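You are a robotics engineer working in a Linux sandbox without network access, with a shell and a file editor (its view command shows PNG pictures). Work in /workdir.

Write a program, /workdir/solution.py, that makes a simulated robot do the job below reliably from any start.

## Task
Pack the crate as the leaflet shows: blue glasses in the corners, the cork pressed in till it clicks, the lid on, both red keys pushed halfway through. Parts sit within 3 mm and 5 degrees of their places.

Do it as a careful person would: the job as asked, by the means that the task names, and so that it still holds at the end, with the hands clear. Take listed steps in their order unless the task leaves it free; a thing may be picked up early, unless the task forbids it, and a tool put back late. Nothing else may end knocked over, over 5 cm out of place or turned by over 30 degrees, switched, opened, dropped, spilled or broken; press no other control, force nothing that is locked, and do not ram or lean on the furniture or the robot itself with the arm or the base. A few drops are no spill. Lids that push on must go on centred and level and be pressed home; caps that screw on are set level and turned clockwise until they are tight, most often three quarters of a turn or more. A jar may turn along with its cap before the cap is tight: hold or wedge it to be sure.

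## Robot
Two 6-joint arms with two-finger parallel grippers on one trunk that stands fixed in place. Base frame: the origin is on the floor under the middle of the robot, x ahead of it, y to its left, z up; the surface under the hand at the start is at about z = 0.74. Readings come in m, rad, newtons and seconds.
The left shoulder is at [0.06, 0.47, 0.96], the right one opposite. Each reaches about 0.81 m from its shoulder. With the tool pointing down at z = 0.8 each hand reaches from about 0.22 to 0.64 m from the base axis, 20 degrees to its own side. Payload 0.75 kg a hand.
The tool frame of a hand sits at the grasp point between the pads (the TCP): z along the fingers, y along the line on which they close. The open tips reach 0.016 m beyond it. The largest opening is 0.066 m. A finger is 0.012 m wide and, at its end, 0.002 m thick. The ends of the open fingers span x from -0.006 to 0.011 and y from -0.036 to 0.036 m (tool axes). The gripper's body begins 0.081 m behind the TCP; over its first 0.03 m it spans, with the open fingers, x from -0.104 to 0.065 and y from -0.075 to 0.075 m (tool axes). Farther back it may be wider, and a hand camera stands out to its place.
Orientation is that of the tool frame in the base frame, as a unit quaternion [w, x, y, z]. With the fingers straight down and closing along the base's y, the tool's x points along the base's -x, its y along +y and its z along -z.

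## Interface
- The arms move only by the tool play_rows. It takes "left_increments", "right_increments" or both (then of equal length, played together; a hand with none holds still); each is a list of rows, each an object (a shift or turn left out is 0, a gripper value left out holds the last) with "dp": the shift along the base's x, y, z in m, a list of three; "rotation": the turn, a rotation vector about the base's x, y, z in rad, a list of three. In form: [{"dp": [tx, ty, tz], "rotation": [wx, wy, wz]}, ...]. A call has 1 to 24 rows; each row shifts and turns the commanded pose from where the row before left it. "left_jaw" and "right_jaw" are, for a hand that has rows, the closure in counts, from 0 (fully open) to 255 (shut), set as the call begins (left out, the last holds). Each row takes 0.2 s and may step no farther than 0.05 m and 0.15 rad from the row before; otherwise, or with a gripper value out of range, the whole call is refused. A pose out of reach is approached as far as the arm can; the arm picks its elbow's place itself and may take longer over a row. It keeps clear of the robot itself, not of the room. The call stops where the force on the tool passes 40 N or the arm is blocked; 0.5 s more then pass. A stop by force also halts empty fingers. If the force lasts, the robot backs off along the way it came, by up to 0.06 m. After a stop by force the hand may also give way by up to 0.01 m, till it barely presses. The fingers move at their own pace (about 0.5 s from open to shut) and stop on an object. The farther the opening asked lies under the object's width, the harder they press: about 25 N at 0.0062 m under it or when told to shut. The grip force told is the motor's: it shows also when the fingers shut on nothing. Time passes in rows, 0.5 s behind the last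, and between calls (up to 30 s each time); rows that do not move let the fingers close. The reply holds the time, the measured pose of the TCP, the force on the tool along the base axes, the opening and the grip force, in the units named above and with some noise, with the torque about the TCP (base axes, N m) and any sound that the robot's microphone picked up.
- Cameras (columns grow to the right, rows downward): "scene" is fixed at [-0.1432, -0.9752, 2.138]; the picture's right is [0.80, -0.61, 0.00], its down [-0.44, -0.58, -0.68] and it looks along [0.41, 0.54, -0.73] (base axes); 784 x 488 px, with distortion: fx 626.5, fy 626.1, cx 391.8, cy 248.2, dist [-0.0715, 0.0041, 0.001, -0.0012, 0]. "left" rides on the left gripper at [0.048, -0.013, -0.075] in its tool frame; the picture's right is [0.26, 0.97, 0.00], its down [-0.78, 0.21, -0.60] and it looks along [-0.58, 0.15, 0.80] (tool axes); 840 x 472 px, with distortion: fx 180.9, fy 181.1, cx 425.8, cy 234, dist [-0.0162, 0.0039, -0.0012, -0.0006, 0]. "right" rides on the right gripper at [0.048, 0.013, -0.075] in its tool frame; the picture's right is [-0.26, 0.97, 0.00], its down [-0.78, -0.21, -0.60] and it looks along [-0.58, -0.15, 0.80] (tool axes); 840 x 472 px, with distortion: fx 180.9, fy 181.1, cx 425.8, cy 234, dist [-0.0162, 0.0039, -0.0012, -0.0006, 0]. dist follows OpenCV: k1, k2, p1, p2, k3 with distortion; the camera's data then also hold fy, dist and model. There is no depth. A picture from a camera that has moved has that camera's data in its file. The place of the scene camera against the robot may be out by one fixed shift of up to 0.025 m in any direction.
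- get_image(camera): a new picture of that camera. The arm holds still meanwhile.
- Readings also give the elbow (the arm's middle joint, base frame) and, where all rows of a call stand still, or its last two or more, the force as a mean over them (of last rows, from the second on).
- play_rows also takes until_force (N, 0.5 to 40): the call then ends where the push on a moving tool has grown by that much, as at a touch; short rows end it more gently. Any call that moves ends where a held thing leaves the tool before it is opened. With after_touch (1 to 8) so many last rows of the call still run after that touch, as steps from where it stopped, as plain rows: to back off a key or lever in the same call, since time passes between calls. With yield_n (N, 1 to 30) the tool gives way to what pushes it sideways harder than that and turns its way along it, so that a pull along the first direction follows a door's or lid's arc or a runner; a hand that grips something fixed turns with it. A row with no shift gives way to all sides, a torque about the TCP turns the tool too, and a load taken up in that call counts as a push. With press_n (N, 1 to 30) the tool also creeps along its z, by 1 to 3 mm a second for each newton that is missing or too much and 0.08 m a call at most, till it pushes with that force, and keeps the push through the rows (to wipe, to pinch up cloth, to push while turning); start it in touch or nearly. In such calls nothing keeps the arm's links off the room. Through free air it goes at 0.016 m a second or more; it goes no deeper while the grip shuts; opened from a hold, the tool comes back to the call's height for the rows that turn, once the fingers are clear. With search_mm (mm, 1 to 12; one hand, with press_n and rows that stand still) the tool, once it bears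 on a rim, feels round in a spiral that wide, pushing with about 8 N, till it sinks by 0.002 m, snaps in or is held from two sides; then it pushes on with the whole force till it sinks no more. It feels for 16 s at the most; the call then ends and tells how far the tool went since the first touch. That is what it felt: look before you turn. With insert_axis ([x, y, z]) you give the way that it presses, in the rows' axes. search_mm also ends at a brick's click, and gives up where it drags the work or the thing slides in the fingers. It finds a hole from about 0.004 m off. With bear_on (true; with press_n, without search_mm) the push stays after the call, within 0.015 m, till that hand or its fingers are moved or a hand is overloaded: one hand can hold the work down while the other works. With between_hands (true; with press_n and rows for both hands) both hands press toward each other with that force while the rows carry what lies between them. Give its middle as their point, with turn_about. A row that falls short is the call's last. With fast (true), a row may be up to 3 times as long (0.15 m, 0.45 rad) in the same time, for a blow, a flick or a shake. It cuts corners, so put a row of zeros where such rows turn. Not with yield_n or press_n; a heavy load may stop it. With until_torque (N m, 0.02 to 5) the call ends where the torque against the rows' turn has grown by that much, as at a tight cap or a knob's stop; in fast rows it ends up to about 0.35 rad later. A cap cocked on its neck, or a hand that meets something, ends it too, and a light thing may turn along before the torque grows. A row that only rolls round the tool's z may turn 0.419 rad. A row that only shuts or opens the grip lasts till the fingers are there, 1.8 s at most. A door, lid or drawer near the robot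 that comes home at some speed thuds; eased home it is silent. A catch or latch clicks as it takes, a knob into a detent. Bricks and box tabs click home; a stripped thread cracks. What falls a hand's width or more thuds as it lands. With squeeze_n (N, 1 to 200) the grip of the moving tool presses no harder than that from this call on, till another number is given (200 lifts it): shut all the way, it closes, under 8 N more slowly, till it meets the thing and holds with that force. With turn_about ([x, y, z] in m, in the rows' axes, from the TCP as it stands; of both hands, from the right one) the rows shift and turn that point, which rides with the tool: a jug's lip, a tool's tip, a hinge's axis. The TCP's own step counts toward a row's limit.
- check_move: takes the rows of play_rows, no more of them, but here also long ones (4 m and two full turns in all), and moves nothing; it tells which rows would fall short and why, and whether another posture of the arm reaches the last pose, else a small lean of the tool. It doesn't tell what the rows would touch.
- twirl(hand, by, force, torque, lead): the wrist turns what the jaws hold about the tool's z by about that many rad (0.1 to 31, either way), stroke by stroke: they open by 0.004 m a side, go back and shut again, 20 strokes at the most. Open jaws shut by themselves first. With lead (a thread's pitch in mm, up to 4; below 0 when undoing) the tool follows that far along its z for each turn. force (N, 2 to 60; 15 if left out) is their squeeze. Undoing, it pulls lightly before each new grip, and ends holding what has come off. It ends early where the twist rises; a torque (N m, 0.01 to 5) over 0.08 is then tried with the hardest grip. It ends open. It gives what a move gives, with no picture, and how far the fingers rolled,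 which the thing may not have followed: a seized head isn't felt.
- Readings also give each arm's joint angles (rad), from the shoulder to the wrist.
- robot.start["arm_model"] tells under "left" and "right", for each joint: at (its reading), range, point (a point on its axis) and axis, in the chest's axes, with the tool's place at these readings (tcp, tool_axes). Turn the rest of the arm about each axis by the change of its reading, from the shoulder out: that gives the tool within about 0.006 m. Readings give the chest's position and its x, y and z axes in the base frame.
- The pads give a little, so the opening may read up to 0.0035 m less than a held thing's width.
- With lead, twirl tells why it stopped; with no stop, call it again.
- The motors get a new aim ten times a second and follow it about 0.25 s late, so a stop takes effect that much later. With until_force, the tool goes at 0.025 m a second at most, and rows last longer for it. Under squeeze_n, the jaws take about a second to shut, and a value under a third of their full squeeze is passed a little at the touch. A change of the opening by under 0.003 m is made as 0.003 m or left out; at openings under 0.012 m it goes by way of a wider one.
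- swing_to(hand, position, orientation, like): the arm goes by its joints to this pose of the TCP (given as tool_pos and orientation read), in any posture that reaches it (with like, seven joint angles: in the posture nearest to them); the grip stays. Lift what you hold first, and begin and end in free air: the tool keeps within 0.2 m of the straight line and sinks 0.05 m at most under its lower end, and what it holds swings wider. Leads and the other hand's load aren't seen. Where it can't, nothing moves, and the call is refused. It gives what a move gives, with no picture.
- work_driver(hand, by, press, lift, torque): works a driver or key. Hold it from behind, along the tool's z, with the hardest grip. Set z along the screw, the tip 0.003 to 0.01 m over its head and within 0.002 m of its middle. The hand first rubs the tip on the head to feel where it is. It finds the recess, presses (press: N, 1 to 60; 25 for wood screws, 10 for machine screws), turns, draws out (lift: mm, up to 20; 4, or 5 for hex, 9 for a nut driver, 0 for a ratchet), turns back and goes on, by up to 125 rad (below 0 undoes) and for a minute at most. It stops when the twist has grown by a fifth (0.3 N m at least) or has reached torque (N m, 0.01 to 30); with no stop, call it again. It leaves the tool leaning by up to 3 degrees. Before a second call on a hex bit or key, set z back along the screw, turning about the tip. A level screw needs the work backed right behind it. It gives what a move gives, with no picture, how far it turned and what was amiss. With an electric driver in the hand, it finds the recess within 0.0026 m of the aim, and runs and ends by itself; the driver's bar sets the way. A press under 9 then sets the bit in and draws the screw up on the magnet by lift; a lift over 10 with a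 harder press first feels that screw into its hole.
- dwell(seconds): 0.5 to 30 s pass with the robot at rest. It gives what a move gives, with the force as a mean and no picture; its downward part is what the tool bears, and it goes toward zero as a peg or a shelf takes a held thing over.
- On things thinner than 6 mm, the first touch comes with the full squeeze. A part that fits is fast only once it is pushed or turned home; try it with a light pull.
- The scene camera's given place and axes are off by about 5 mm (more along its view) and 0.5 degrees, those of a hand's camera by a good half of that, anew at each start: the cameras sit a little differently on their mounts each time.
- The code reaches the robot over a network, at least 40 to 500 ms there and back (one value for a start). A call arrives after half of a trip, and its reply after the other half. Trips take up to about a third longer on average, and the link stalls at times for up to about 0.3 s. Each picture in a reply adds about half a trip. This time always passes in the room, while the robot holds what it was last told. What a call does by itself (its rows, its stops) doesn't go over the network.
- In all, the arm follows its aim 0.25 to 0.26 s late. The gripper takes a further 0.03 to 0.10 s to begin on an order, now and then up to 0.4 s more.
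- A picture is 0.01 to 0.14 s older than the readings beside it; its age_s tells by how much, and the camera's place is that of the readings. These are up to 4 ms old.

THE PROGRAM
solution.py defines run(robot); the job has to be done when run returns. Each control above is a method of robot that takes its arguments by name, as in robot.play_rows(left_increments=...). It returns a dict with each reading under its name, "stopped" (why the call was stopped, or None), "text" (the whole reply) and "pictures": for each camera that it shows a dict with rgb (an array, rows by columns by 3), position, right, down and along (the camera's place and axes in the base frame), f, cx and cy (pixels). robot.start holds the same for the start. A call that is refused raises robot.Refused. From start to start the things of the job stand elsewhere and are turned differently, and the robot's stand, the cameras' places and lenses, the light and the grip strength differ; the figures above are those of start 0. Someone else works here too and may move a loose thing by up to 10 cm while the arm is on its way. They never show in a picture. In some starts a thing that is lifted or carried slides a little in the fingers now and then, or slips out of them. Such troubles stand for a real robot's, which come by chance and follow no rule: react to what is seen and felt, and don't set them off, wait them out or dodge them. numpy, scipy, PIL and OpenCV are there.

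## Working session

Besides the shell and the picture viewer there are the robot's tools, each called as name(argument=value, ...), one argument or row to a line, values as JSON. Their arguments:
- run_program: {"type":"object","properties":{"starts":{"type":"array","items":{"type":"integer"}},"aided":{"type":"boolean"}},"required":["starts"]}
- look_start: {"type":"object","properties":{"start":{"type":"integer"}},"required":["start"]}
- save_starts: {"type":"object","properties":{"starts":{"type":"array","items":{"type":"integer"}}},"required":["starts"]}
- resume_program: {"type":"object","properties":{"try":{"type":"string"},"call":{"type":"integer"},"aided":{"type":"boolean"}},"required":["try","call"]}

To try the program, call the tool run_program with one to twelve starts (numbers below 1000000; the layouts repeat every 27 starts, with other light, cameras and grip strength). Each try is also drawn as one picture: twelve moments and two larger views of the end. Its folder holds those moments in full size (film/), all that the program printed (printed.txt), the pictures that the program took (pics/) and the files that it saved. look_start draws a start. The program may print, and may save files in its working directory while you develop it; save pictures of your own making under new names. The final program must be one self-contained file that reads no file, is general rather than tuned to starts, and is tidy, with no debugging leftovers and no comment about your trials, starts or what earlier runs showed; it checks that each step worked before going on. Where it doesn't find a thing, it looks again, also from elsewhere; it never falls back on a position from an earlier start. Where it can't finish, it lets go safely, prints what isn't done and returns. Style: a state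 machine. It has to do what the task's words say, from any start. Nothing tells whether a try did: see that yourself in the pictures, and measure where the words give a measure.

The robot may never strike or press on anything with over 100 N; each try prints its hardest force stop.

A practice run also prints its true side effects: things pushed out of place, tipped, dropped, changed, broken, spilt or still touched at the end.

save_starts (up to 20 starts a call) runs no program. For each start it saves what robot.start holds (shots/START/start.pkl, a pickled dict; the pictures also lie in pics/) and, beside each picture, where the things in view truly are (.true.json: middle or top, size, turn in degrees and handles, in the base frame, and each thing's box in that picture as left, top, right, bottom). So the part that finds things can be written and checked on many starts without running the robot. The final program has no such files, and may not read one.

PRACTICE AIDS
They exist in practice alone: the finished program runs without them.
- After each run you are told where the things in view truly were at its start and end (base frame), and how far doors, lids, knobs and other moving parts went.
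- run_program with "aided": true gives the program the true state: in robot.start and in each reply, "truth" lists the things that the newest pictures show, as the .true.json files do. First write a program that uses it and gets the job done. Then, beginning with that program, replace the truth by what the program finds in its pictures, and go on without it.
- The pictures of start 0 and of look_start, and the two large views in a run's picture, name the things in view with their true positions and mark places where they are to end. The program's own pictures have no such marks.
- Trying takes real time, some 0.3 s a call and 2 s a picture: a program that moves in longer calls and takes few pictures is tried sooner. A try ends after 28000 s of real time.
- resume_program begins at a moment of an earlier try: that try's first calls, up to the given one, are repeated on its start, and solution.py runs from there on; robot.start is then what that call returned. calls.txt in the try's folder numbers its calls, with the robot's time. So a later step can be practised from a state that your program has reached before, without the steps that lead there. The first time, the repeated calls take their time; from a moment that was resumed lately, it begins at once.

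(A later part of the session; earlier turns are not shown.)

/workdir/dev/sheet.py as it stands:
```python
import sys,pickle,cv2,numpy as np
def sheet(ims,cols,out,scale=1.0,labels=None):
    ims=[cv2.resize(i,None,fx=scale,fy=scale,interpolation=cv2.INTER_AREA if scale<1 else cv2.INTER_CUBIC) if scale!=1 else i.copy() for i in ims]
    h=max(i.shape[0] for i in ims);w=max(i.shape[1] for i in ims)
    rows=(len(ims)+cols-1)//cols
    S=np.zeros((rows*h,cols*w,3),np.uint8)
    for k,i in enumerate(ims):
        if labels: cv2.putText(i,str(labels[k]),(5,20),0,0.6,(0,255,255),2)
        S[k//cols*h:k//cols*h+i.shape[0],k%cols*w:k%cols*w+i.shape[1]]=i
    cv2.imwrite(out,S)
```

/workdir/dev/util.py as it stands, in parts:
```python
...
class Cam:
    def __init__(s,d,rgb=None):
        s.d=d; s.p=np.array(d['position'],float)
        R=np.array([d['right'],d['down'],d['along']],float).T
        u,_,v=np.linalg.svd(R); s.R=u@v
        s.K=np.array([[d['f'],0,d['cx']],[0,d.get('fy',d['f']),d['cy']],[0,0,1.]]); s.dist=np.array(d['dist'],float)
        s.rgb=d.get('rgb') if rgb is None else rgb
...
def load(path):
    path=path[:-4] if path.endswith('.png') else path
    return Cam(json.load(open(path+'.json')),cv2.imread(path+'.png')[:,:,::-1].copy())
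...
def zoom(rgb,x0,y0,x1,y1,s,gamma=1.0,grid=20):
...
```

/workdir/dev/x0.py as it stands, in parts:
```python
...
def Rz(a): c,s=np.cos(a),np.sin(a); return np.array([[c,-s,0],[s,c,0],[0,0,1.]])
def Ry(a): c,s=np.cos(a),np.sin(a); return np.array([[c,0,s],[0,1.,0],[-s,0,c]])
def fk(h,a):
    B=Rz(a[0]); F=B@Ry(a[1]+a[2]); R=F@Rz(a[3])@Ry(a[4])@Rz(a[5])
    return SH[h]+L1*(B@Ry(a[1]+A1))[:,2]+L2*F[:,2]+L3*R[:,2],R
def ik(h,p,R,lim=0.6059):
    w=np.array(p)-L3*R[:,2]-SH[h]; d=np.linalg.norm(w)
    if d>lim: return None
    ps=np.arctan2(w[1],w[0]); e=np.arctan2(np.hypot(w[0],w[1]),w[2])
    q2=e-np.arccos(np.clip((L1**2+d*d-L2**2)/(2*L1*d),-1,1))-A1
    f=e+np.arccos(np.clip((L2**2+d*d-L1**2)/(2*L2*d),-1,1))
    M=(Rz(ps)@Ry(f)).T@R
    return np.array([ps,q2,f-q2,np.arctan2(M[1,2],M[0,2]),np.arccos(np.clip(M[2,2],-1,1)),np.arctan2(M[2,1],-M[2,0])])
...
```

View /workdir/v/a.png

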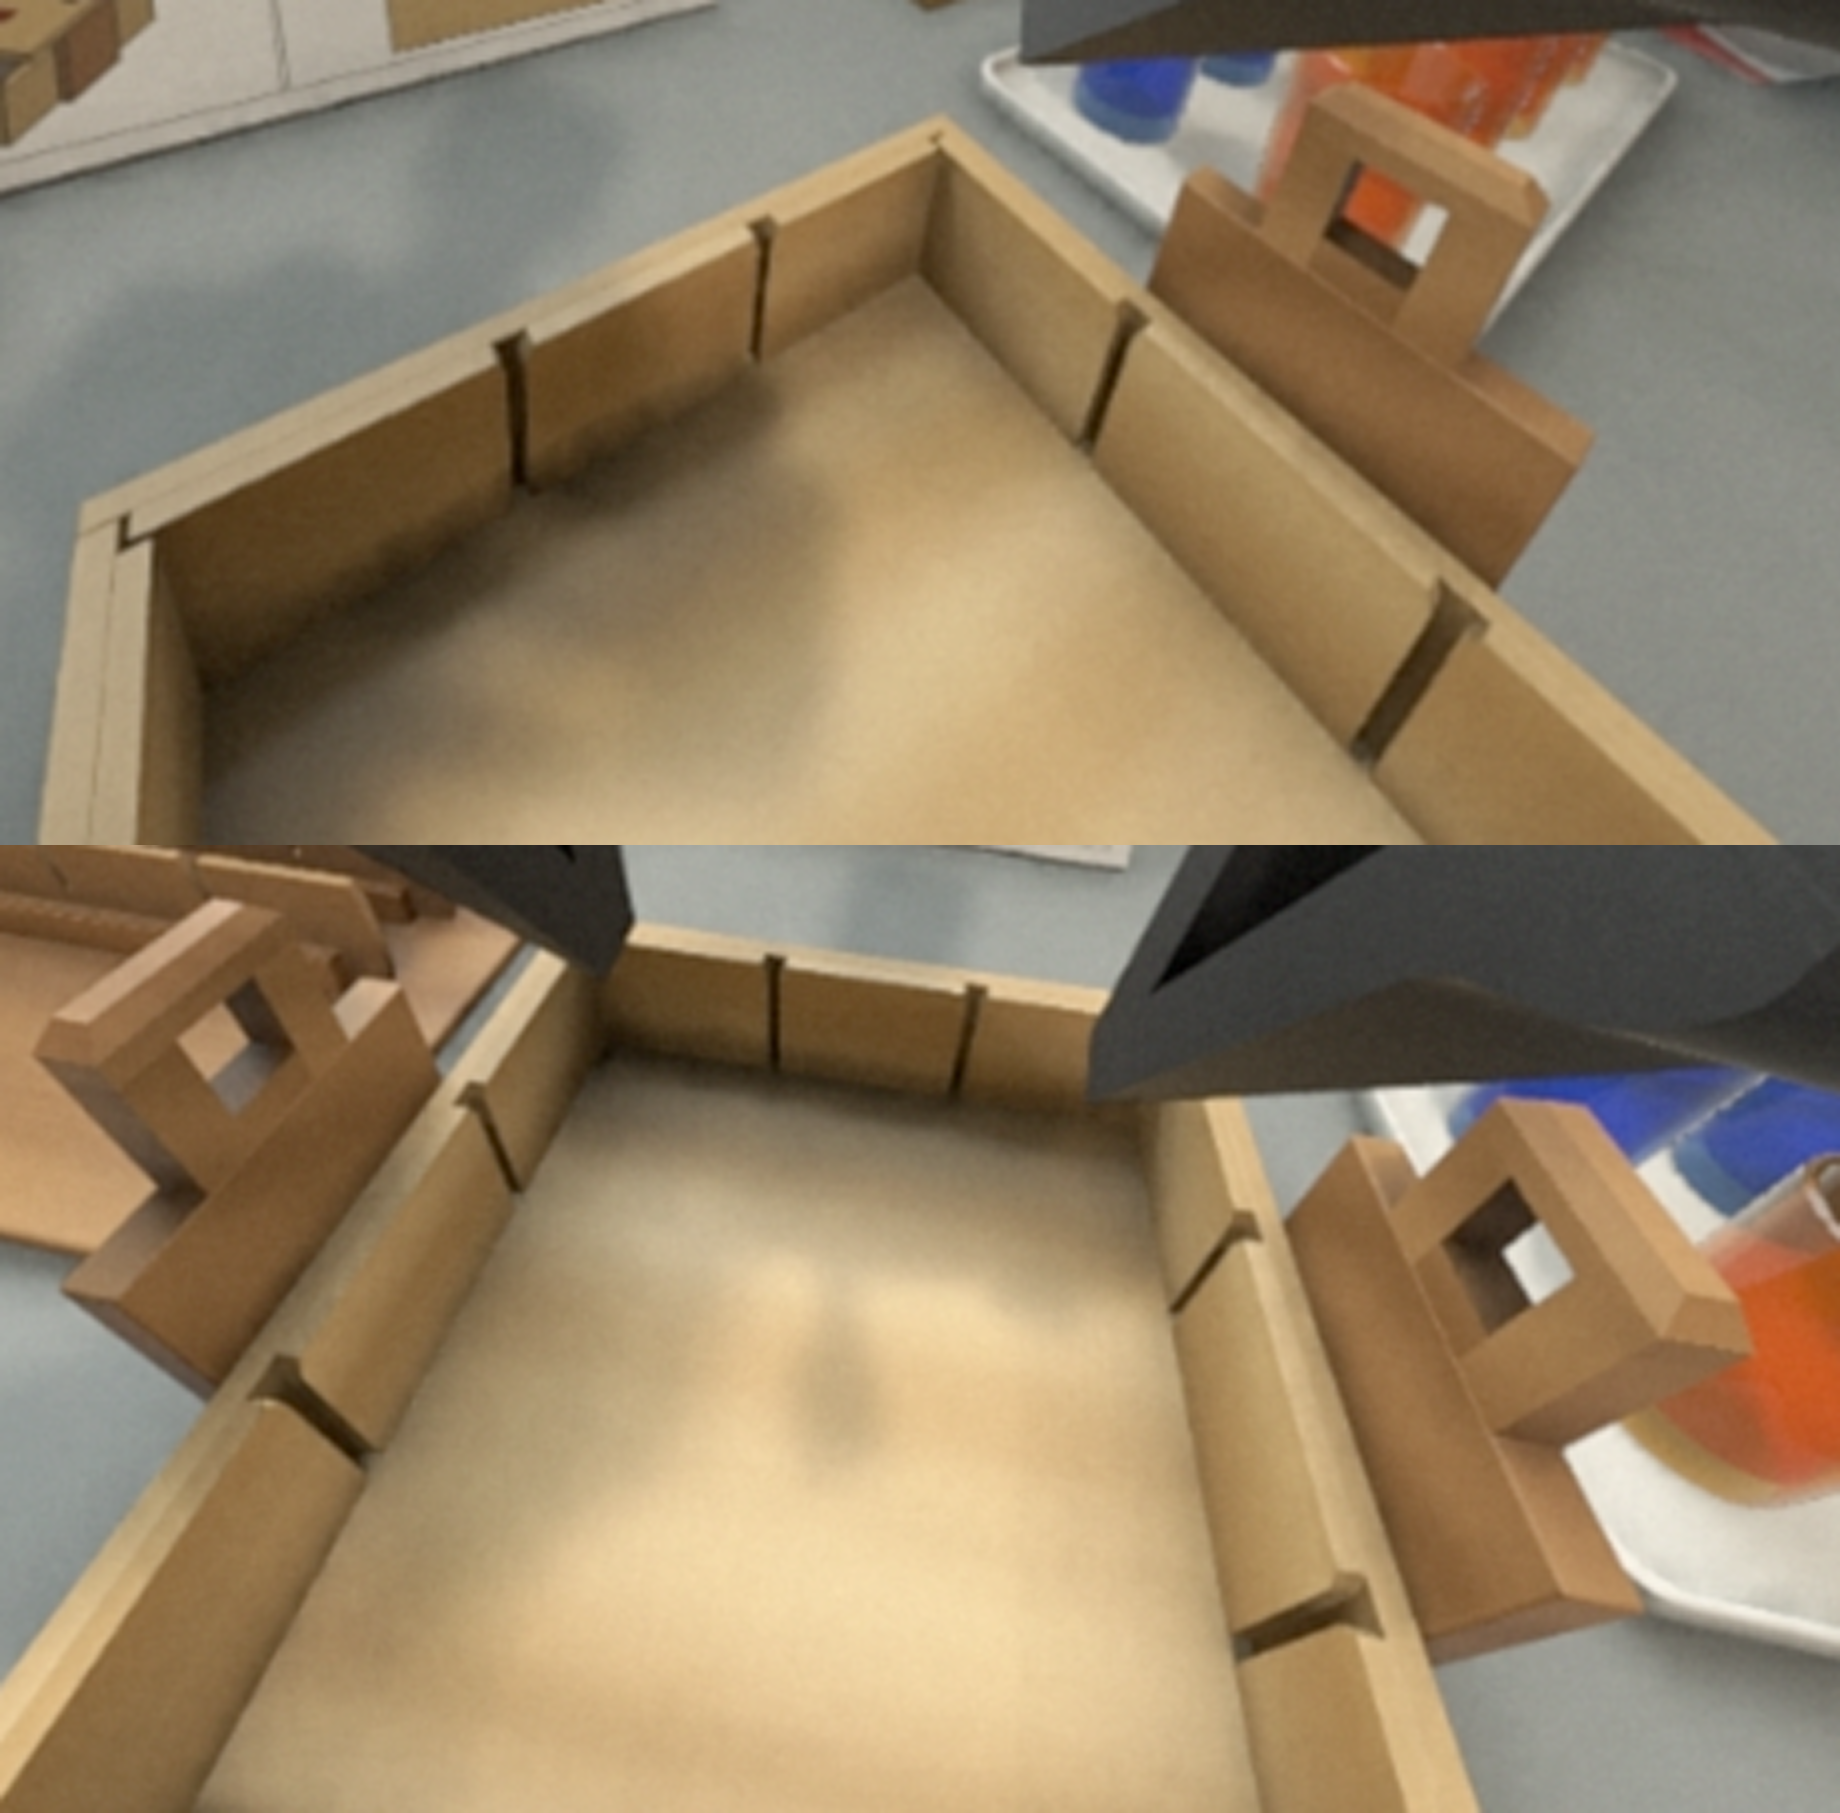

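```bash
cd /workdir; mkdir -p src; cat > src/a_head.py <<'E'
"""Packs the crate of the cordial set as its leaflet shows."""
from itertools import product

import cv2
import numpy as np
from scipy.optimize import least_squares
from scipy.spatial import ConvexHull, cKDTree
from scipy.spatial.transform import Rotation

MM = 1e-3
DEG = np.pi / 180
TABLE = 0.74
HANDS = ("left", "right")
EX, EY, EZ = np.eye(3)


class Trouble(Exception):
    """A step did not work; the state machine decides what follows."""


# ---------------------------------------------------------------- geometry


def turn(vector):
    """Rotation matrix of a rotation vector."""
    return cv2.Rodrigues(np.asarray(vector, float))[0]


def turn_of(matrix):
    """Rotation vector of a rotation matrix."""
    return Rotation.from_matrix(matrix[:3, :3]).as_rotvec()


def frame(position=(0, 0, 0), rotation=None):
    pose = np.eye(4)
    pose[:3, 3] = position
    if rotation is not None:
        pose[:3, :3] = rotation
    return pose


def flat(x, y, z=TABLE, yaw=0.0):
    """Pose of an upright thing."""
    return frame((x, y, z), turn(yaw * EZ))


def inverse(pose):
    back = pose[:3, :3].T
    return frame(-back @ pose[:3, 3], back)


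def apply(pose, points):
    return np.asarray(points) @ pose[:3, :3].T + pose[:3, 3]


def nudge(step):
    """Pose of six numbers: a shift and a rotation vector."""
    return frame(step[:3], turn(step[3:6]))


def shifted(pose, shift):
    return frame(pose[:3, 3] + shift, pose[:3, :3])


def difference(pose, other):
    """Shift and turn, in the outer axes, that lead from `other` to `pose`."""
    return np.r_[pose[:3, 3] - other[:3, 3], turn_of(pose[:3, :3] @ other[:3, :3].T)]


def stepped(pose, step):
    """The pose after a shift and a turn about its own origin, in the outer axes."""
    return frame(pose[:3, 3] + step[:3], turn(step[3:6]) @ pose[:3, :3])


def yaw_of(pose):
    return np.arctan2(pose[1, 0], pose[0, 0])


def tilt_of(pose):
    return np.arccos(np.clip(pose[2, 2], -1, 1))


def wrap(angle, period=2 * np.pi):
    return (angle + period / 2) % period - period / 2


def unit(vector):
    return vector / np.maximum(np.linalg.norm(vector, axis=-1, keepdims=True), 1e-12)


def size(vector):
    return float(np.linalg.norm(vector))
E
cat > src/b_shape.py <<'E'
# ---------------------------------------------------------------- shapes


def box(xs, ys, zs):
    return np.array(list(product(xs, ys, zs)), float)


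def loop(points):
    return [(a, b) for a, b in zip(points, [*points[1:], points[0]])]


def rectangle(x, y, z, centre=(0, 0)):
    return [(centre[0] + a * x, centre[1] + b * y, z) for a, b in ((1, 1), (-1, 1), (-1, -1), (1, -1))]


def circle(radius, z, count=24):
    angles = np.arange(count) * 2 * np.pi / count
    return np.c_[radius * np.cos(angles), radius * np.sin(angles), np.full(count, z)]


class Shape:
    """A rigid thing, given in millimetres: convex solids, and the edges that show in a picture."""

    def __init__(self, solids, edges=()):
        self.corners = [np.array(solid, float) * MM for solid in solids]
        faces = [np.unique(ConvexHull(c).equations.round(7), axis=0) for c in self.corners]
        most = max(len(f) for f in faces)
        self.faces = np.array([f[np.arange(most) % len(f)] for f in faces])
        self.edges = np.array(edges, float).reshape(-1, 2, 3) * MM
        self.radius = max(np.linalg.norm(c, axis=1).max() for c in self.corners)

    def outline(self, eye):
        """The edges to look for from a point of view."""
        return self.edges

    def hides(self, eye, points, margin):
        """Which of the points are out of sight behind the solids, grown by the margin."""
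        normals, offsets = self.faces[..., :3], self.faces[..., 3]
        start = normals @ eye + offsets - margin
        slope = np.einsum("sfk,nk->nsf", normals, points - eye)
        crossing = -start / np.where(np.abs(slope) < 1e-12, 1e-12, slope)
        entry = np.where(slope < 0, crossing, 0).max(2).clip(0)
        leave = np.where(slope >= 0, crossing, 1).min(2).clip(max=1)
        return (entry < leave).any(1)

    def distance(self, points):
        """A lower bound of each point's distance from the solids; negative inside."""
        return (np.einsum("sfk,nk->nsf", self.faces[..., :3], points) + self.faces[..., 3]).max(2).min(1)
E
cat > src/c_view.py <<'E'
# ---------------------------------------------------------------- pictures


class View:
    """A picture with its lens. `pose` is the camera's place, as well as it is known."""

    def __init__(self, data):
        self.rgb = np.asarray(data["rgb"])
        self.focal = np.array([data["f"], data.get("fy", data["f"])], float)
        self.centre = np.array([data["cx"], data["cy"]], float)
        self.lens = np.array(data.get("dist", np.zeros(5)), float)
        u, _, v = np.linalg.svd(np.array([data["right"], data["down"], data["along"]], float).T)
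        self.pose = frame(data["position"], u @ v)
        self.limits = np.array(self.rgb.shape[1::-1]) - 1
        self.colour = self._balanced()
        self.screens = []
        self._fields = {}

    def _balanced(self):
        """The picture scaled so that the room's grey is neutral and 0.5 bright."""
        colour = self.rgb.astype(np.float32)
        few = colour[::6, ::6].reshape(-1, 3)
        grey = np.ones(3)
        for spread in (0.3, 0.2, 0.12):
            scaled = few / grey * grey.mean()
            top = scaled.max(1) + 1
            plain = scaled[top - scaled.min(1) < spread * top]
            if len(plain) > 50:
                light = plain.sum(1)
                low, high = np.percentile(light, (60, 90))
                grey = plain[(light >= low) & (light <= high)].mean(0) * grey / grey.mean()
        return cv2.GaussianBlur(colour * (0.5 / grey).astype(np.float32), (0, 0), 0.6)

    def project(self, points):
        """Pixels of points given in the camera's axes."""
        depth = np.maximum(points[..., 2], 1e-4)
        x, y = (points[..., 0] / depth).clip(-4, 4), (points[..., 1] / depth).clip(-4, 4)
        k1, k2, p1, p2, k3 = self.lens
        r2 = x * x + y * y
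        radial = 1 + r2 * (k1 + r2 * (k2 + r2 * k3))
        u = x * radial + 2 * p1 * x * y + p2 * (r2 + 2 * x * x)
        v = y * radial + p1 * (r2 + 2 * y * y) + 2 * p2 * x * y
        return np.stack([u, v], -1) * self.focal + self.centre

    def pixels(self, points):
        """Pixels of points given in the room's axes."""
        return self.project(apply(inverse(self.pose), points))

    def rays(self, pixels):
        """Lines of sight in the camera's axes."""
        matrix = np.array([[self.focal[0], 0, self.centre[0]], [0, self.focal[1], self.centre[1]], [0, 0, 1]])
        pixels = np.asarray(pixels, float).reshape(-1, 1, 2)
        plain = cv2.undistortPointsIter(pixels, matrix, self.lens, None, None, (3, 30, 1e-8))[:, 0]
        return np.c_[plain, np.ones(len(plain))]

    def on_level(self, pixels, height):
        """Where lines of sight meet a level plane."""
        rays = self.rays(pixels) @ self.pose[:3, :3].T
        return self.pose[:3, 3] + rays * (height - self.pose[2, 3]) / np.minimum(rays[:, 2:], -1e-6)

    def shows(self, points, border=3):
        """Which points, in the camera's axes, lie in the picture and not behind the fingers."""
        pixels = self.project(points)
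        good = (points[:, 2] > 0.01) & (pixels >= border).all(1) & (pixels <= self.limits - border).all(1)
        for shape, pose in self.screens:
            back = inverse(pose)
            good &= ~shape.hides(back[:3, 3], apply(back, points), 1.2 * MM)
        return good

    def sample(self, pixels, image=None):
        """Colours at an array of rows by columns of pixels."""
        pixels = pixels.astype(np.float32)
        image = self.colour if image is None else image
        return cv2.remap(image, pixels[..., 0], pixels[..., 1], cv2.INTER_LINEAR, borderMode=cv2.BORDER_REPLICATE)

    def grain(self, blur):
        """The direction of the picture's edges as a doubled angle, blurred."""
        if 0 not in self._fields:
            level = self.colour.mean(2, keepdims=True) + 0.12
            dx = cv2.Sobel(self.colour, -1, 1, 0, scale=1 / 8) / level
            dy = cv2.Sobel(self.colour, -1, 0, 1, scale=1 / 8) / level
            xx, yy, xy = (dx * dx).sum(2), (dy * dy).sum(2), (dx * dy).sum(2)
            self._fields[0] = np.dstack([xx - yy, 2 * xy]) / (xx + yy + 0.05**2)[..., None]
        if blur not in self._fields:
            self._fields[blur] = cv2.GaussianBlur(self._fields[0], (0, 0), blur) * max(1.0, 0.8 * blur)
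        return self._fields[blur]


class Trace:
    """Points along the visible edges of a shape in one view, and the picture's edges near them."""

    def __init__(self, view, shape, seen, others=(), spacing=5.0):
        """`seen` is the shape's pose in the camera's axes; `others` are shapes with such poses."""
        self.view, self.shape = view, shape
        eye = inverse(seen)[:3, 3]
        edges = shape.outline(eye)
        lengths = np.linalg.norm(edges[:, 1] - edges[:, 0], axis=1)
        ranges = np.linalg.norm(edges.mean(1) - eye, axis=1)
        counts = np.clip(np.round(lengths / ranges * view.focal[0] / spacing), 1, 40).astype(int)
        index = np.repeat(np.arange(len(edges)), counts)
        share = np.concatenate([(np.arange(n) + 0.5) / n for n in counts])
        points = edges[index, 0] + share[:, None] * (edges[index, 1] - edges[index, 0])
        good = view.shows(apply(seen, points)) & ~shape.hides(eye, points, -0.25 * MM)
        for other, pose in others:
            back = inverse(pose)
            good[good] &= ~other.hides(back[:3, 3], apply(back @ seen, points[good]), 0.0)
        self.index, self.share, self.points = index[good], share[good], points[good]
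        self.ahead = self.points + 0.5 * MM * unit(edges[self.index, 1] - edges[self.index, 0])
        self.count = len(self.points)

    def locate(self, seen):
        self.origin = self.view.project(apply(seen, self.points))
        self.tangent = unit(self.view.project(apply(seen, self.ahead)) - self.origin)
        self.normal = self.tangent[:, ::-1] * (1, -1)

    def scores(self, poses, blur):
        """How well the picture's edges run along the points, for many poses at once."""
        both = np.einsum("hij,nj->hni", poses[:, :3, :3], np.r_[self.points, self.ahead]) + poses[:, None, :3, 3]
        pixels = self.view.project(both.astype(np.float32))
        origin = pixels[:, :self.count]
        along = unit(pixels[:, self.count:] - origin)
        grain = self.view.sample(origin, self.view.grain(blur))
        match = grain[..., 0] * (along[..., 1] ** 2 - along[..., 0] ** 2) - grain[..., 1] * 2 * along[..., 0] * along[..., 1]
        return (match.clip(-0.2, 0.8) * ((origin > 0) & (origin < self.view.limits)).all(2)).mean(1)

    def search(self, seen, reach):
        """Finds the steps of colour that lie across each point, within reach."""
        self.locate(seen)
        offsets = np.arange(-reach - 1.5, reach + 1.6, 0.5)
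        line = self.origin[:, None] + offsets[:, None] * self.normal[:, None]
        profile = sum(self.view.sample(line + k * self.tangent[:, None]) for k in (-1.5, -0.5, 0.5, 1.5)) / 4
        slope = np.linalg.norm(profile[:, 2:] - profile[:, :-2], axis=2)
        before, here, after = slope[:, :-2], slope[:, 1:-1], slope[:, 2:]
        strength = here / (profile[:, 2:-2].mean(2) + 0.12)
        strength = np.where((here >= before) & (here > after), strength**2 / (strength**2 + 0.07**2), 0)
        spots = offsets[2:-2] + 0.25 * (before - after) / np.minimum(before - 2 * here + after, -1e-9)
        best = np.argsort(-strength, axis=1)[:, :6]
        self.spots = np.take_along_axis(spots, best, 1).clip(-reach - 1, reach + 1)
        self.strength = np.take_along_axis(strength, best, 1)
        self.strength[self.strength < 0.08] = 0
        self.weight = np.ones(self.count)
        for a, b in cKDTree(self.origin).query_pairs(3.5):
            gap = abs((self.origin[a] - self.origin[b]) @ self.normal[a])
            if self.index[a] != self.index[b] and 0.4 < gap < 2.2 and abs(self.tangent[a] @ self.tangent[b]) > 0.9:
                self.weight[[a, b]] = 0.15

    def offsets(self, seen):
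        return ((self.view.project(apply(seen, self.points)) - self.origin) * self.normal).sum(1)

    def pull(self, offsets, width):
        """For each point, how far the likely step lies from it, and how sure that is."""
        gaps = self.spots - offsets[:, None]
        odds = self.strength * np.exp(-0.5 * (gaps / width) ** 2)
        total = odds.sum(1)
        return (odds * gaps).sum(1) / (total + 1e-9), self.weight * total / (total + 0.15)


class Fit:
    """Fits numbers, each with a prior spread about zero, so that shapes lie on a picture's edges.

    `scene(x)` lists (view, shape, pose in that camera's axes, other shapes that may hide it).
    """

    def __init__(self, scene, spread, start=None):
        self.scene, self.spread = scene, np.array(spread, float)
        self.x = np.zeros(len(self.spread)) if start is None else np.array(start, float)
        self.support, self.count, self.supports = 0.0, 0, []
        self.covariance = np.diag(self.spread**2)

    def refine(self, reaches=(6, 3)):
        for reach in reaches:
            parts = self.scene(self.x)
            traces = [Trace(view, shape, seen, others) for view, shape, seen, others in parts]
            used = [k for k, trace in enumerate(traces) if trace.count >= 3]
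            if not used:
                self.support, self.count, self.supports = 0.0, 0, [0.0] * len(parts)
                return self
            for k in used:
                traces[k].search(parts[k][2], reach)

            def offsets(x):
                now = self.scene(x)
                return [traces[k].offsets(now[k][2]) for k in used]

            base = np.concatenate(offsets(self.x))
            slopes = np.array([(np.concatenate(offsets(self.x + step)) - base) * 100 for step in np.diag(self.spread) / 100]).T
            for width in np.geomspace(max(reach / 2, 0.8), max(reach / 8, 0.6), 7):
                pulls = [traces[k].pull(offset, width) for k, offset in zip(used, offsets(self.x))]
                gaps, weights = (np.concatenate(part) for part in zip(*pulls))
                weighted = slopes.T * weights / (1.5 * width) ** 2
                normal = weighted @ slopes + np.eye(len(self.x))
                self.x = self.x + self.spread * np.linalg.solve(normal, weighted @ gaps - self.x / self.spread)
        self.covariance = np.linalg.inv(normal) * np.outer(self.spread, self.spread)
        self.supports = [0.0] * len(parts)
        for k, (_, weight) in zip(used, pulls):
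            self.supports[k] = weight.sum() / traces[k].weight.sum()
        self.traces, self.count = traces, len(weights)
        self.support = weights.sum() / sum(traces[k].weight.sum() for k in used)
        return self
E
cat > dev/lib.py <<'E'
import glob
for _f in sorted(glob.glob('/workdir/src/*.py')): exec(compile(open(_f).read(),_f,'exec'),globals())
import pickle,json,os,time
from util import zoom,save,lastrun
from sheet import sheet
def loadview(path):
    path=path[:-4] if path.endswith('.png') else path
    d=json.load(open(path+'.json')); d['rgb']=cv2.imread(path+'.png')[:,:,::-1].copy(); return View(d)
def overlay(view,parts,s=3,crop=None,gamma=.7,pad=20,maxw=None):
    pts=[]
    for shape,seen,*o in parts:
        t=Trace(view,shape,seen,o[0] if o else (),spacing=3)
        if t.count: pts.append(view.project(apply(seen,t.points)))
    P=np.concatenate(pts) if pts else np.array([[420.,230]])
    if crop is None:
        a=np.maximum(P.min(0)-pad,0).astype(int); b=np.minimum(P.max(0)+pad,view.limits+1).astype(int); crop=(*a,*b)
    if maxw: s=min(maxw/(crop[2]-crop[0]),maxw*.75/(crop[3]-crop[1]))
    im=zoom((view.colour.clip(0,1)*255),*crop,s,gamma,0)
    for k,p in enumerate(pts):
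        for q in p: cv2.circle(im,tuple(np.round(((q-crop[:2]+.5)*s-.5)*16).astype(int)),14,[(255,0,255),(0,255,255),(0,255,0),(255,255,0),(255,255,255)][k%5],-1,cv2.LINE_AA,4)
    return im
def grid(name,ims,cols,labels=None): sheet([np.ascontiguousarray(i[:,:,::-1]) for i in ims],cols,f'/workdir/v/{name}.png',1.0,labels)
E
cat > dev/t1.py <<'E'
from lib import *
FINGER=Shape([[(11,0,16),(2,0,15),(11,2.5,16),(2,2.5,15),(22,5,-38),(22,25,-45),(-27,8,-52),(-27,26,-52),(22,8,-72),(22,26,-72),(-20,8,-72),(-20,26,-72)],
 np.r_[[(24+7.5*np.cos(a),y,-52+8*np.sin(a)) for a in np.arange(10)*np.pi/5 for y in (7,26.5)],[(20,5,-38),(20,25,-42)]]])
FINGER2=Shape([c/MM*(1,-1,1) for c in FINGER.corners])
D=dict(h=48,inn=80,fl=6,pw=30,sh=82,tw=15,hw=6.5,h0=88,h1=105,top=116,ch=3,cz=4,g=27.5,gw=2,lead=4)
def crate(h,inn,fl,pw,sh,tw,hw,h0,h1,top,ch,cz,g,gw,lead):
    solids=[box((-90,90),(-90,90),(0,fl))]
    E=loop(rectangle(90,90,h))+loop(rectangle(inn,inn,h))+loop(rectangle(90,90,0))+loop(rectangle(inn,inn,fl))
    for a,b in product((-1,1),(-1,1)):
        E+=[((90*a,90*b,0),(90*a,90*b,h)),((inn*a,inn*b,fl),(inn*a,inn*b,h))]
        for s in (-gw,gw): E+=[((a*inn,b*g+s,fl+2),(a*inn,b*g+s,h-lead-1)),((b*g+s,a*inn,fl+2),(b*g+s,a*inn,h-lead-1))]
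        E+=[((a*pw,b*99,0),(a*pw,b*99,sh)),((a*pw,b*90,h),(a*pw,b*90,sh)),((a*pw,b*90,sh),(a*pw,b*99,sh))]
        for y in (90,99):
            E+=[((a*tw,b*y,sh),(a*pw,b*y,sh)),((a*tw,b*y,sh),(a*tw,b*y,top-cz)),((a*hw,b*y,h0),(a*hw,b*y,h1))]
        E+=[((a*(tw-ch),b*93,top),(a*(tw-ch),b*96,top))]
    for b in (-1,1):
        solids+=[box((-90,90),(b*inn,b*90),(0,h)),box((b*inn,b*90),(-90,90),(0,h)),box((-pw,pw),(b*90,b*99),(0,sh)),box((-tw,tw),(b*90,b*99),(0,h0)),
          box((-tw,-hw),(b*90,b*99),(0,top-cz)),box((tw,hw),(b*90,b*99),(0,top-cz)),np.r_[box((-tw,tw),(b*90,b*99),(h1,top-cz)),box((ch-tw,tw-ch),(b*(90+ch),b*(99-ch)),(top,))]]
        for y in (90,99): E+=[((-hw,b*y,z),(hw,b*y,z)) for z in (h0,h1)]+[((-tw,b*y,top-cz),(tw,b*y,top-cz))]
        for y in (90+ch,99-ch): E+=[((ch-tw,b*y,top),(tw-ch,b*y,top))]
        E+=[((-pw,b*99,0),(pw,b*99,0))]
    return solids,E
CR=Shape(*crate(**D))
def mount(h):
    s=1 if h=='left' else -1
    M=np.array([[s*0.2560,0.96666,0],[-0.7759,s*0.20527,-0.5965],[-0.5765,s*0.1531,0.8026]]).T
    u,_,v=np.linalg.svd(M); return frame((.048,-s*.013,-.075),u@v)
def mkview(h,pic,w):
    v=View(pic); back=inverse(mount(h))
    v.screens=[(FINGER,back@frame((0,w/2,0))),(FINGER2,back@frame((0,-w/2,0)))]
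    return v
def coarse(view,shape,seen,pivot,spread,rng,n=1500,keep=40):
    t=Trace(view,shape,seen,spacing=9)
    X=rng.normal(size=(2*n,6))*spread
    for blur,shr in ((5,.3),(3,.15),(2,.07),(1.2,0)):
        P=np.tile(np.eye(4),(len(X),1,1)); P[:,:3,:3]=Rotation.from_rotvec(X[:,3:]).as_matrix(); P[:,:3,3]=X[:,:3]+pivot-P[:,:3,:3]@pivot
        sc=t.scores(P@seen,blur); o=np.argsort(-sc)[:keep]; best=X[o]
        X=np.r_[best,best[rng.integers(keep,size=n)]+rng.normal(size=(n,6))*spread*shr]
    return best,sc[o]
if __name__=='__main__':
  rng=np.random.default_rng(0); out={}; ims=[]
  for s in (6,1,13):
    T,L=pickle.load(open(f'/workdir/runs/006_start{s}/log.pkl','rb'))
    C=flat(*T[0]['centre'][:2],yaw=(T[0]['yaw']+90)*DEG)
    for k,(h,kind,r,pic) in enumerate(L):
        if kind!='crate': continue
        t0=time.time()
        v=mkview(h,pic,r[h+'_grip_width']); seen=inverse(v.pose)@C; piv=inverse(mount(h))[:3,3]
        sp=np.r_[[.007]*3,[3*DEG]*3]
        X,sc=coarse(v,CR,seen,piv,sp,rng)
        pose=lambda x:frame(piv)@nudge(x)@frame(-piv)@seen
        f=max((Fit(lambda x:[(v,CR,pose(x),())],sp*2,x0).refine((8,4,3)) for x0 in X[[0,3,10]]),key=lambda f:f.support)
        print(s,k,h,round(sc[0],2),round(f.support,2),f.count,(mount(h)[:3,:3]@f.x[:3]/MM).round(1),(mount(h)[:3,:3]@f.x[3:]/DEG).round(1),round(time.time()-t0,2))
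        out[s,k]=(pose(f.x),f.support)
        if k in (4,11,22,27): ims.append(overlay(v,[(CR,pose(f.x))],maxw=470))
  grid('a',ims,4); pickle.dump(out,open('/workdir/dev/poses1.pkl','wb'))
E
cd dev; python3 t1.py | awk 'NR%3==1'
```

```text
6 4 left 0.55 0.75 324 [-3.2 14.8 -0.3] [-0.8  3.6 -2.9] 0.68
6 7 left 0.57 0.76 339 [ 4.2 11.6 -2.7] [ 2.2  4.7 -0. ] 0.59
6 10 left 0.49 0.73 358 [10.5 -0.2 -8.2] [ 0.6 -5.1 -0.9] 0.64
6 13 left 0.51 0.71 366 [14.5 11.  -0.7] [ 2.9  2.7 -3. ] 0.7
6 20 right 0.56 0.71 339 [-4.5 10.6 -8.7] [-1.5 -1.8  2.5] 0.61
6 23 right 0.57 0.68 432 [-10.5   5.5  -8.1] [ 0.5 -2.2  2.3] 0.72
6 26 right 0.55 0.73 371 [ 0.2  7.6 -5. ] [-1.4 -2.3  2.3] 0.66
6 29 right 0.57 0.68 442 [-4.9 10.2 -8. ] [-0.8 -2.4  2.4] 0.75
1 4 left 0.51 0.73 330 [ 3.4 -2.7  0.8] [-0.4 -0.4 -0.2] 0.59
1 7 left 0.55 0.76 301 [ 2.7 -2.5  0.4] [-1.3 -0.3 -0.7] 0.51
1 10 left 0.54 0.73 356 [ 4.4 -3.1  1.6] [ 0.3  0.9 -0.6] 0.61
1 13 left 0.51 0.72 439 [ 3.1 -1.4  0.8] [ 0.1  1.3 -0.6] 0.71
1 20 right 0.55 0.69 442 [-13.3   1.5   1.9] [-0.8 -1.2 -0.5] 0.74
1 23 right 0.52 0.72 380 [-4.5  3.9  2.7] [-2.4  0.8 -0.7] 0.62
1 26 right 0.54 0.74 319 [-11.6   1.2   2.1] [-0.5 -1.8 -0.1] 0.57
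1 29 right 0.54 0.71 364 [-8.4  5.5  2. ] [-1.9  0.  -0.4] 0.61
13 4 left 0.55 0.75 335 [ 2.5 -0.   1.1] [-0.4 -1.4  1.3] 0.56
13 7 left 0.58 0.75 407 [ 2.1 -1.6  0.4] [-0.6 -2.   0.8] 0.65
13 10 left 0.58 0.74 459 [ 1.6 -0.3  1.8] [-1.9  0.1  0.6] 0.72
13 13 left 0.52 0.74 362 [0.7 0.5 0.6] [-0.3  2.1  0.3] 0.59
13 20 right 0.51 0.72 337 [ 4.6 -9.  -2.9] [-0.3  2.  -3.1] 0.59
13 23 right 0.57 0.73 385 [-2.1 -8.9 -1.5] [ 1.5  1.9 -3.4] 0.62
13 26 right 0.57 0.66 443 [-2.8 -8.6 -1.3] [ 1.3  1.7 -3.5] 0.73
13 29 right 0.54 0.71 344 [ 6.1 -5.9 -2.5] [-0.7  0.9 -3.4] 0.57
```

View /workdir/v/a.png

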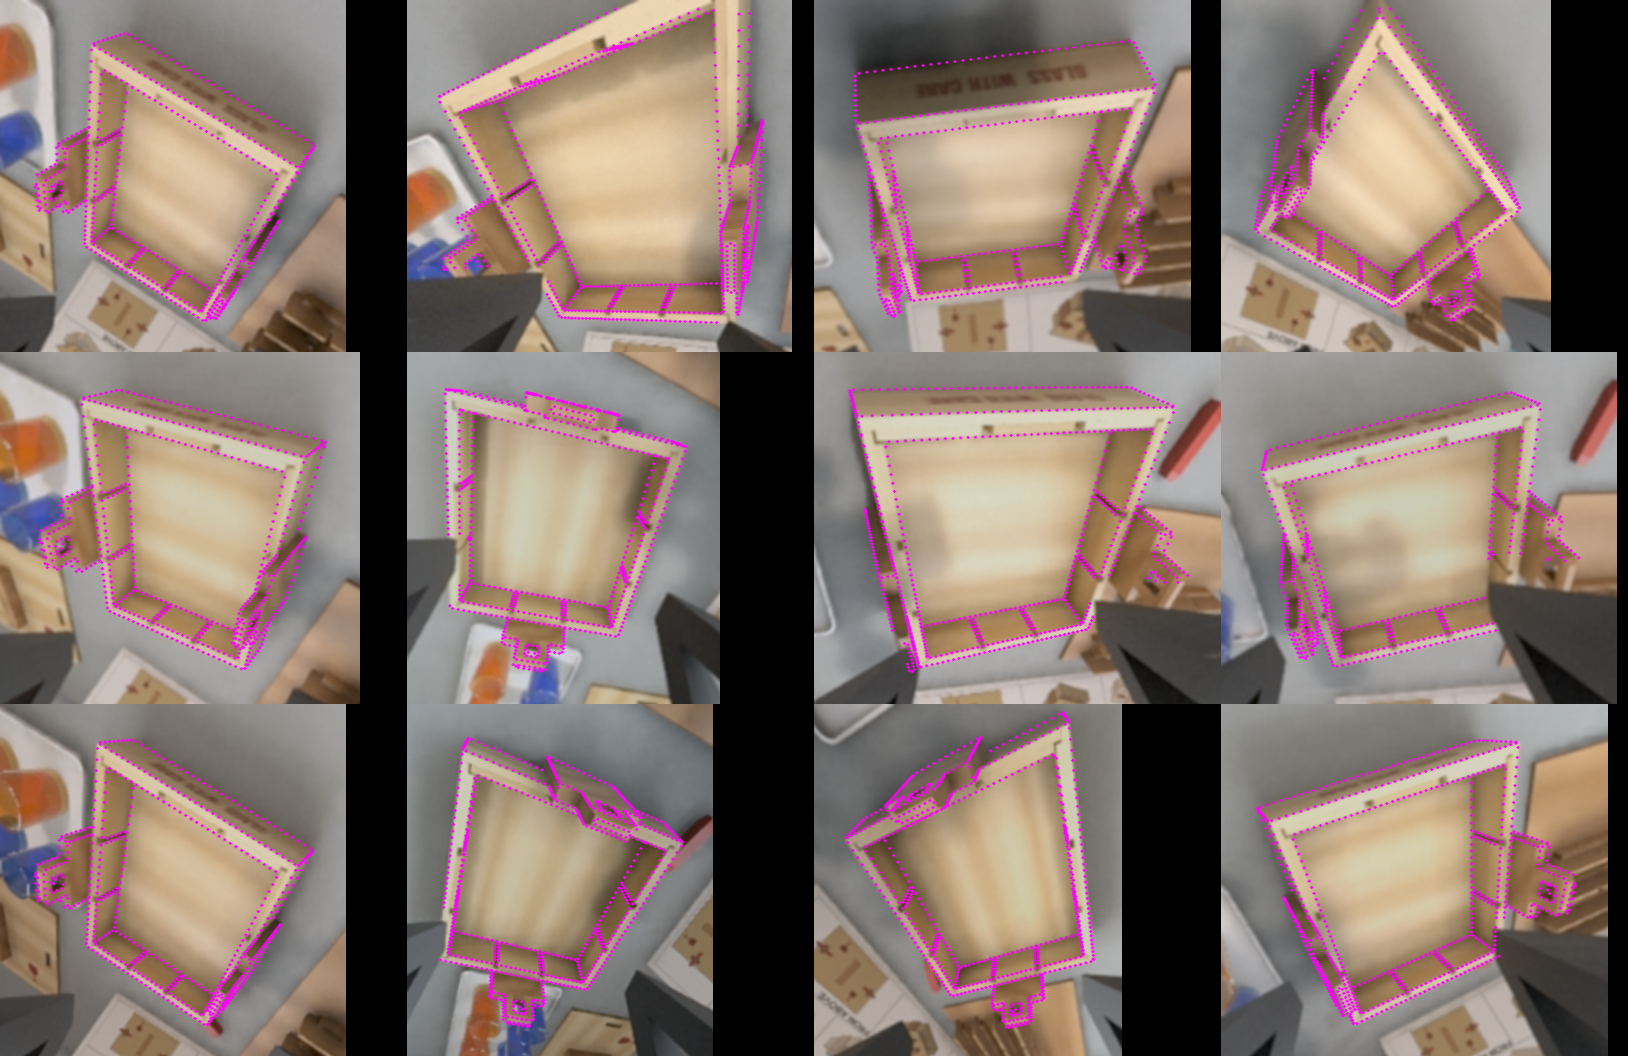

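```bash
cd /workdir/dev; cat >> lib.py <<'E'
def fitdims(build,D,items,free=None,reaches=(4,3,2,2),mk=lambda a:Shape(*a),psp=None):
    """items: list of [view,seen]; refines seen and dims jointly"""
    D=dict(D); free=free or list(D); psp=np.r_[[.005]*3,[3*DEG]*3] if psp is None else psp
    for reach in reaches:
        S=mk(build(**D)); Sd=[mk(build(**{**D,k:D[k]+.05})) for k in free]
        H=np.eye(len(free))/3.**2; g=np.zeros(len(free)); sup=[]
        for it in items:
            v,seen=it[:2]; oth=it[2] if len(it)>2 else ()
            f=Fit(lambda x:[(v,S,seen@nudge(x),oth)],psp).refine((reach,)); seen=it[1]=seen@nudge(f.x); sup.append(f.support)
            t=Trace(v,S,seen,oth,spacing=3)
            if t.count<5: continue
            t.search(seen,reach); gap,w=t.pull(np.zeros(t.count),max(.7,reach/2.5)); eye=inverse(seen)[:3,3]
            Jp=np.array([t.offsets(seen@nudge(e*1e-5))/1e-5 for e in np.eye(6)]).T
            Jd=[]
            for s in Sd:
                E=s.outline(eye); P=E[t.index,0]+t.share[:,None]*(E[t.index,1]-E[t.index,0])
                Jd.append(((v.project(apply(seen,P))-t.origin)*t.normal).sum(1)/.05)
            J=np.c_[Jp,np.array(Jd).T]; A=J.T@(J*w[:,None]); b=J.T@(w*gap); A[:6,:6]+=np.diag(1/psp**2)
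            K=A[6:,:6]@np.linalg.inv(A[:6,:6]); H+=A[6:,6:]-K@A[:6,6:]; g+=b[6:]-K@b[:6]
        d=np.linalg.solve(H,g)
        for k,e in zip(free,d): D[k]=round(float(D[k]+e),2)
        print(reach,round(np.mean(sup),3),{k:D[k] for k in free})
    print('sd',dict(zip(free,np.sqrt(np.diag(np.linalg.inv(H))).round(2).tolist())))
    return D
E
cat > t2.py <<'E'
from t1 import *
P=pickle.load(open('poses1.pkl','rb')); items=[];keys=[]
for s in (6,1,13):
    T,L=pickle.load(open(f'/workdir/runs/006_start{s}/log.pkl','rb'))
    for k,(h,kind,r,pic) in enumerate(L):
        if kind=='crate': items.append([mkview(h,pic,.066),P[s,k][0]]); keys.append((s,k))
D=fitdims(crate,D,items,[k for k in D if k not in('lead',)],(5,4,3,3,2,2))
pickle.dump({k:(i[1],1) for k,i in zip(keys,items)},open('poses2.pkl','wb'))
E
python3 t2.py
cat > t3.py <<'E'
from t1 import *
import x0
P=pickle.load(open('poses2.pkl','rb'))
def torques(h,a,m=(1.,1.,1.)):
    # horizontal lever arms (unit masses) for gravity torque on each joint
    B=x0.Rz(a[0]); F=B@x0.Ry(a[1]+a[2]); R=F@x0.Rz(a[3])@x0.Ry(a[4])@x0.Rz(a[5])
    e=x0.L1*(B@x0.Ry(a[1]+x0.A1))[:,2]; w=e+x0.L2*F[:,2]; g=w+.08*R[:,2]
    ax=[EZ,B[:,1],B[:,1],F[:,2],(F@x0.Rz(a[3]))[:,1],R[:,2]]; pt=[0*e,0*e,e,w,w,w]
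    ms=[(e*.7,.8,1),((e+w)/2,.8,2),(g,.9,5)]
    return np.array([sum(np.cross(c-pt[j],[0,0,-9.8*m])@ax[j] for c,m,l in ms if l>=j) for j in range(6)])
for s in (6,1,13):
    T,L=pickle.load(open(f'/workdir/runs/006_start{s}/log.pkl','rb'))
    for h in HANDS:
        obs=[]
        for k,(hh,kind,r,pic) in enumerate(L):
            if kind=='crate' and hh==h:
                tool=View(pic).pose@inverse(mount(h)); a=x0.ik(h,tool[:3,3],tool[:3,:3],1); obs.append((a,P[s,k][0],torques(h,a)))
        for mode in (0,1):
          def res(x):
            C=flat(T[0]['centre'][0],T[0]['centre'][1],yaw=(T[0]['yaw']+90)*DEG); r=[]
            for a,seen,tq in obs:
                p,R=x0.fk(h,a+x[:6]+x[12:18]*tq*mode); p=p+x[18:21]
                d=difference(C@inverse(seen)@inverse(mount(h)@nudge(x[6:12])),frame(p,R)); r+=[*(d[:3]/.0005),*(d[3:]/(.2*DEG))]
            return np.r_[r,x[:6]/(3*DEG),x[6:9]/.002,x[9:12]/(.3*DEG),x[12:18]/(2*DEG),x[18:21]/.01]
          o=least_squares(res,np.zeros(21),x_scale=.01); r=o.fun[:72].reshape(12,6)
          print(s,h,mode,'rms mm',(r[:,:3].std(0)*.5).round(2),'deg',(r[:,3:].std(0)*.2).round(2),'off',(o.x[:6]/DEG).round(1),'cam',(o.x[6:9]/MM).round(1),(o.x[9:12]/DEG).round(1),'k',(o.x[12:18]/DEG).round(1),'sh',(o.x[18:]/MM).round(1))
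E
python3 t3.py
```

```text
5 0.731 {'h': 48.81, 'inn': 80.84, 'fl': 5.61, 'pw': 29.97, 'sh': 81.37, 'tw': 15.1, 'hw': 6.07, 'h0': 88.65, 'h1': 105.89, 'top': 116.16, 'ch': 2.32, 'cz': 3.67, 'g': 27.48, 'gw': 0.89}
4 0.754 {'h': 49.26, 'inn': 81.03, 'fl': 5.54, 'pw': 29.85, 'sh': 80.32, 'tw': 15.12, 'hw': 6.01, 'h0': 88.42, 'h1': 105.72, 'top': 115.28, 'ch': 2.04, 'cz': 3.47, 'g': 27.47, 'gw': 0.57}
3 0.769 {'h': 49.88, 'inn': 80.98, 'fl': 5.96, 'pw': 29.75, 'sh': 80.07, 'tw': 15.06, 'hw': 6.16, 'h0': 88.26, 'h1': 105.59, 'top': 114.94, 'ch': 1.99, 'cz': 3.75, 'g': 27.44, 'gw': 0.54}
3 0.774 {'h': 50.23, 'inn': 80.98, 'fl': 6.26, 'pw': 29.73, 'sh': 80.21, 'tw': 15.06, 'hw': 6.2, 'h0': 88.4, 'h1': 105.66, 'top': 114.99, 'ch': 2.0, 'cz': 4.05, 'g': 27.43, 'gw': 0.51}
2 0.775 {'h': 50.84, 'inn': 80.92, 'fl': 6.85, 'pw': 29.7, 'sh': 80.71, 'tw': 14.98, 'hw': 6.31, 'h0': 88.77, 'h1': 105.96, 'top': 115.35, 'ch': 1.98, 'cz': 4.16, 'g': 27.36, 'gw': 0.9}
2 0.778 {'h': 51.06, 'inn': 80.91, 'fl': 7.07, 'pw': 29.69, 'sh': 80.92, 'tw': 14.96, 'hw': 6.33, 'h0': 88.96, 'h1': 106.14, 'top': 115.54, 'ch': 1.98, 'cz': 4.22, 'g': 27.37, 'gw': 1.44}
sd {'h': 0.13, 'inn': 0.02, 'fl': 0.13, 'pw': 0.04, 'sh': 0.15, 'tw': 0.04, 'hw': 0.07, 'h0': 0.19, 'h1': 0.22, 'top': 0.16, 'ch': 0.04, 'cz': 0.12, 'g': 0.08, 'gw': 0.08}
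6 left 0 rms mm [0.41 0.24 0.3 ] deg [0.14 0.11 0.05] off [-0.9  0.3 -0.5  4.4 -2.8 -0.9] cam [-0.5  1.5  1.5] [ 0.  -0.2 -0.2] k [-0. -0. -0.  0. -0.  0.] sh [-14.6  -7.3  -2.8]
6 left 1 rms mm [0.44 0.24 0.27] deg [0.11 0.09 0.05] off [-0.9  0.1 -1.5  4.3 -2.7 -0.9] cam [-0.5  0.9  2.3] [-0.  -0.2 -0.2] k [-0.   0.   0.3  0.6 -0.2 -0. ] sh [-14.6  -7.2  -1.9]
6 right 0 rms mm [0.33 0.27 0.47] deg [0.06 0.13 0.04] off [ 0.  -0.   0.1  0.2  2.3 -2.5] cam [-1.4 -0.2 -1. ] [-0.  -0.2 -0.1] k [ 0.  0. -0.  0. -0.  0.] sh [ 8.8 -0.9 -2.3]
6 right 1 rms mm [0.3  0.26 0.42] deg [0.08 0.14 0.04] off [ 0.   0.3  0.6  0.2  2.3 -2.5] cam [-1.4 -0.4 -0.6] [-0.1 -0.2 -0.1] k [-0.  -0.  -0.1  0.2 -0.3 -0. ] sh [ 8.3 -1.1 -1.2]
1 left 0 rms mm [0.28 0.16 0.24] deg [0.04 0.06 0.05] off [ 0.4 -0.3  0.2 -1.2 -0.   1.3] cam [1.1 3.3 0.5] [-0.2 -0.1 -0.1] k [-0.  0. -0. -0.  0. -0.] sh [ 0.2  0.7 -0.1]
1 left 1 rms mm [0.29 0.17 0.22] deg [0.04 0.06 0.05] off [ 0.4 -0.6  0.  -1.2 -0.   1.3] cam [1.  2.9 0.8] [-0.2 -0.1 -0.1] k [-0.   0.   0.   0.1  0.4  0. ] sh [ 0.7  0.4 -0.4]
1 right 0 rms mm [0.38 0.21 0.4 ] deg [0.08 0.08 0.06] off [ 0.3 -0.   0.1 -0.8  1.6  1.1] cam [-0.9 -1.8 -8.2] [-0.1 -0.3 -0.2] k [-0. -0.  0. -0. -0. -0.] sh [ 2.9 -0.6 -0.1]
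1 right 1 rms mm [0.34 0.19 0.33] deg [0.08 0.1  0.07] off [ 0.3  0.6 -0.1 -0.9  1.4  1.2] cam [-0.9 -2.9 -6.8] [-0.2 -0.3 -0.2] k [-0.  -0.   0.   0.6  0.3  0. ] sh [ 2.4 -1.9  3.2]
13 left 0 rms mm [0.37 0.28 0.51] deg [0.07 0.11 0.03] off [ 0.4 -0.1  0.1 -2.3  0.1  0.6] cam [-1.2  0.2  0. ] [-0.1 -0.1 -0. ] k [0. 0. 0. 0. 0. 0.] sh [2.3 4.4 1.8]
13 left 1 rms mm [0.34 0.31 0.47] deg [0.06 0.11 0.04] off [ 0.5 -0.7 -0.  -2.3  0.2  0.7] cam [-1.2  0.   0.1] [-0.1 -0.1 -0. ] k [-0.   0.   0.1  0.2  0.2 -0. ] sh [2.9 3.6 0.4]
13 right 0 rms mm [0.24 0.19 0.45] deg [0.07 0.09 0.07] off [ 0.3 -0.1  0.2 -0.9 -1.6  4.4] cam [3.5 0.5 0.6] [-0.2  0.1  0. ] k [ 0. -0. -0. -0. -0.  0.] sh [-3.4  0.8 -1.5]
13 right 1 rms mm [0.24 0.17 0.38] deg [0.08 0.1  0.07] off [ 0.4  0.2  1.6 -0.9 -1.6  4.4] cam [3.6 0.5 0.6] [-0.3  0.1  0. ] k [-0.  -0.  -0.4 -0.1  0.  -0. ] sh [-3.6  0.2 -0.7]
```

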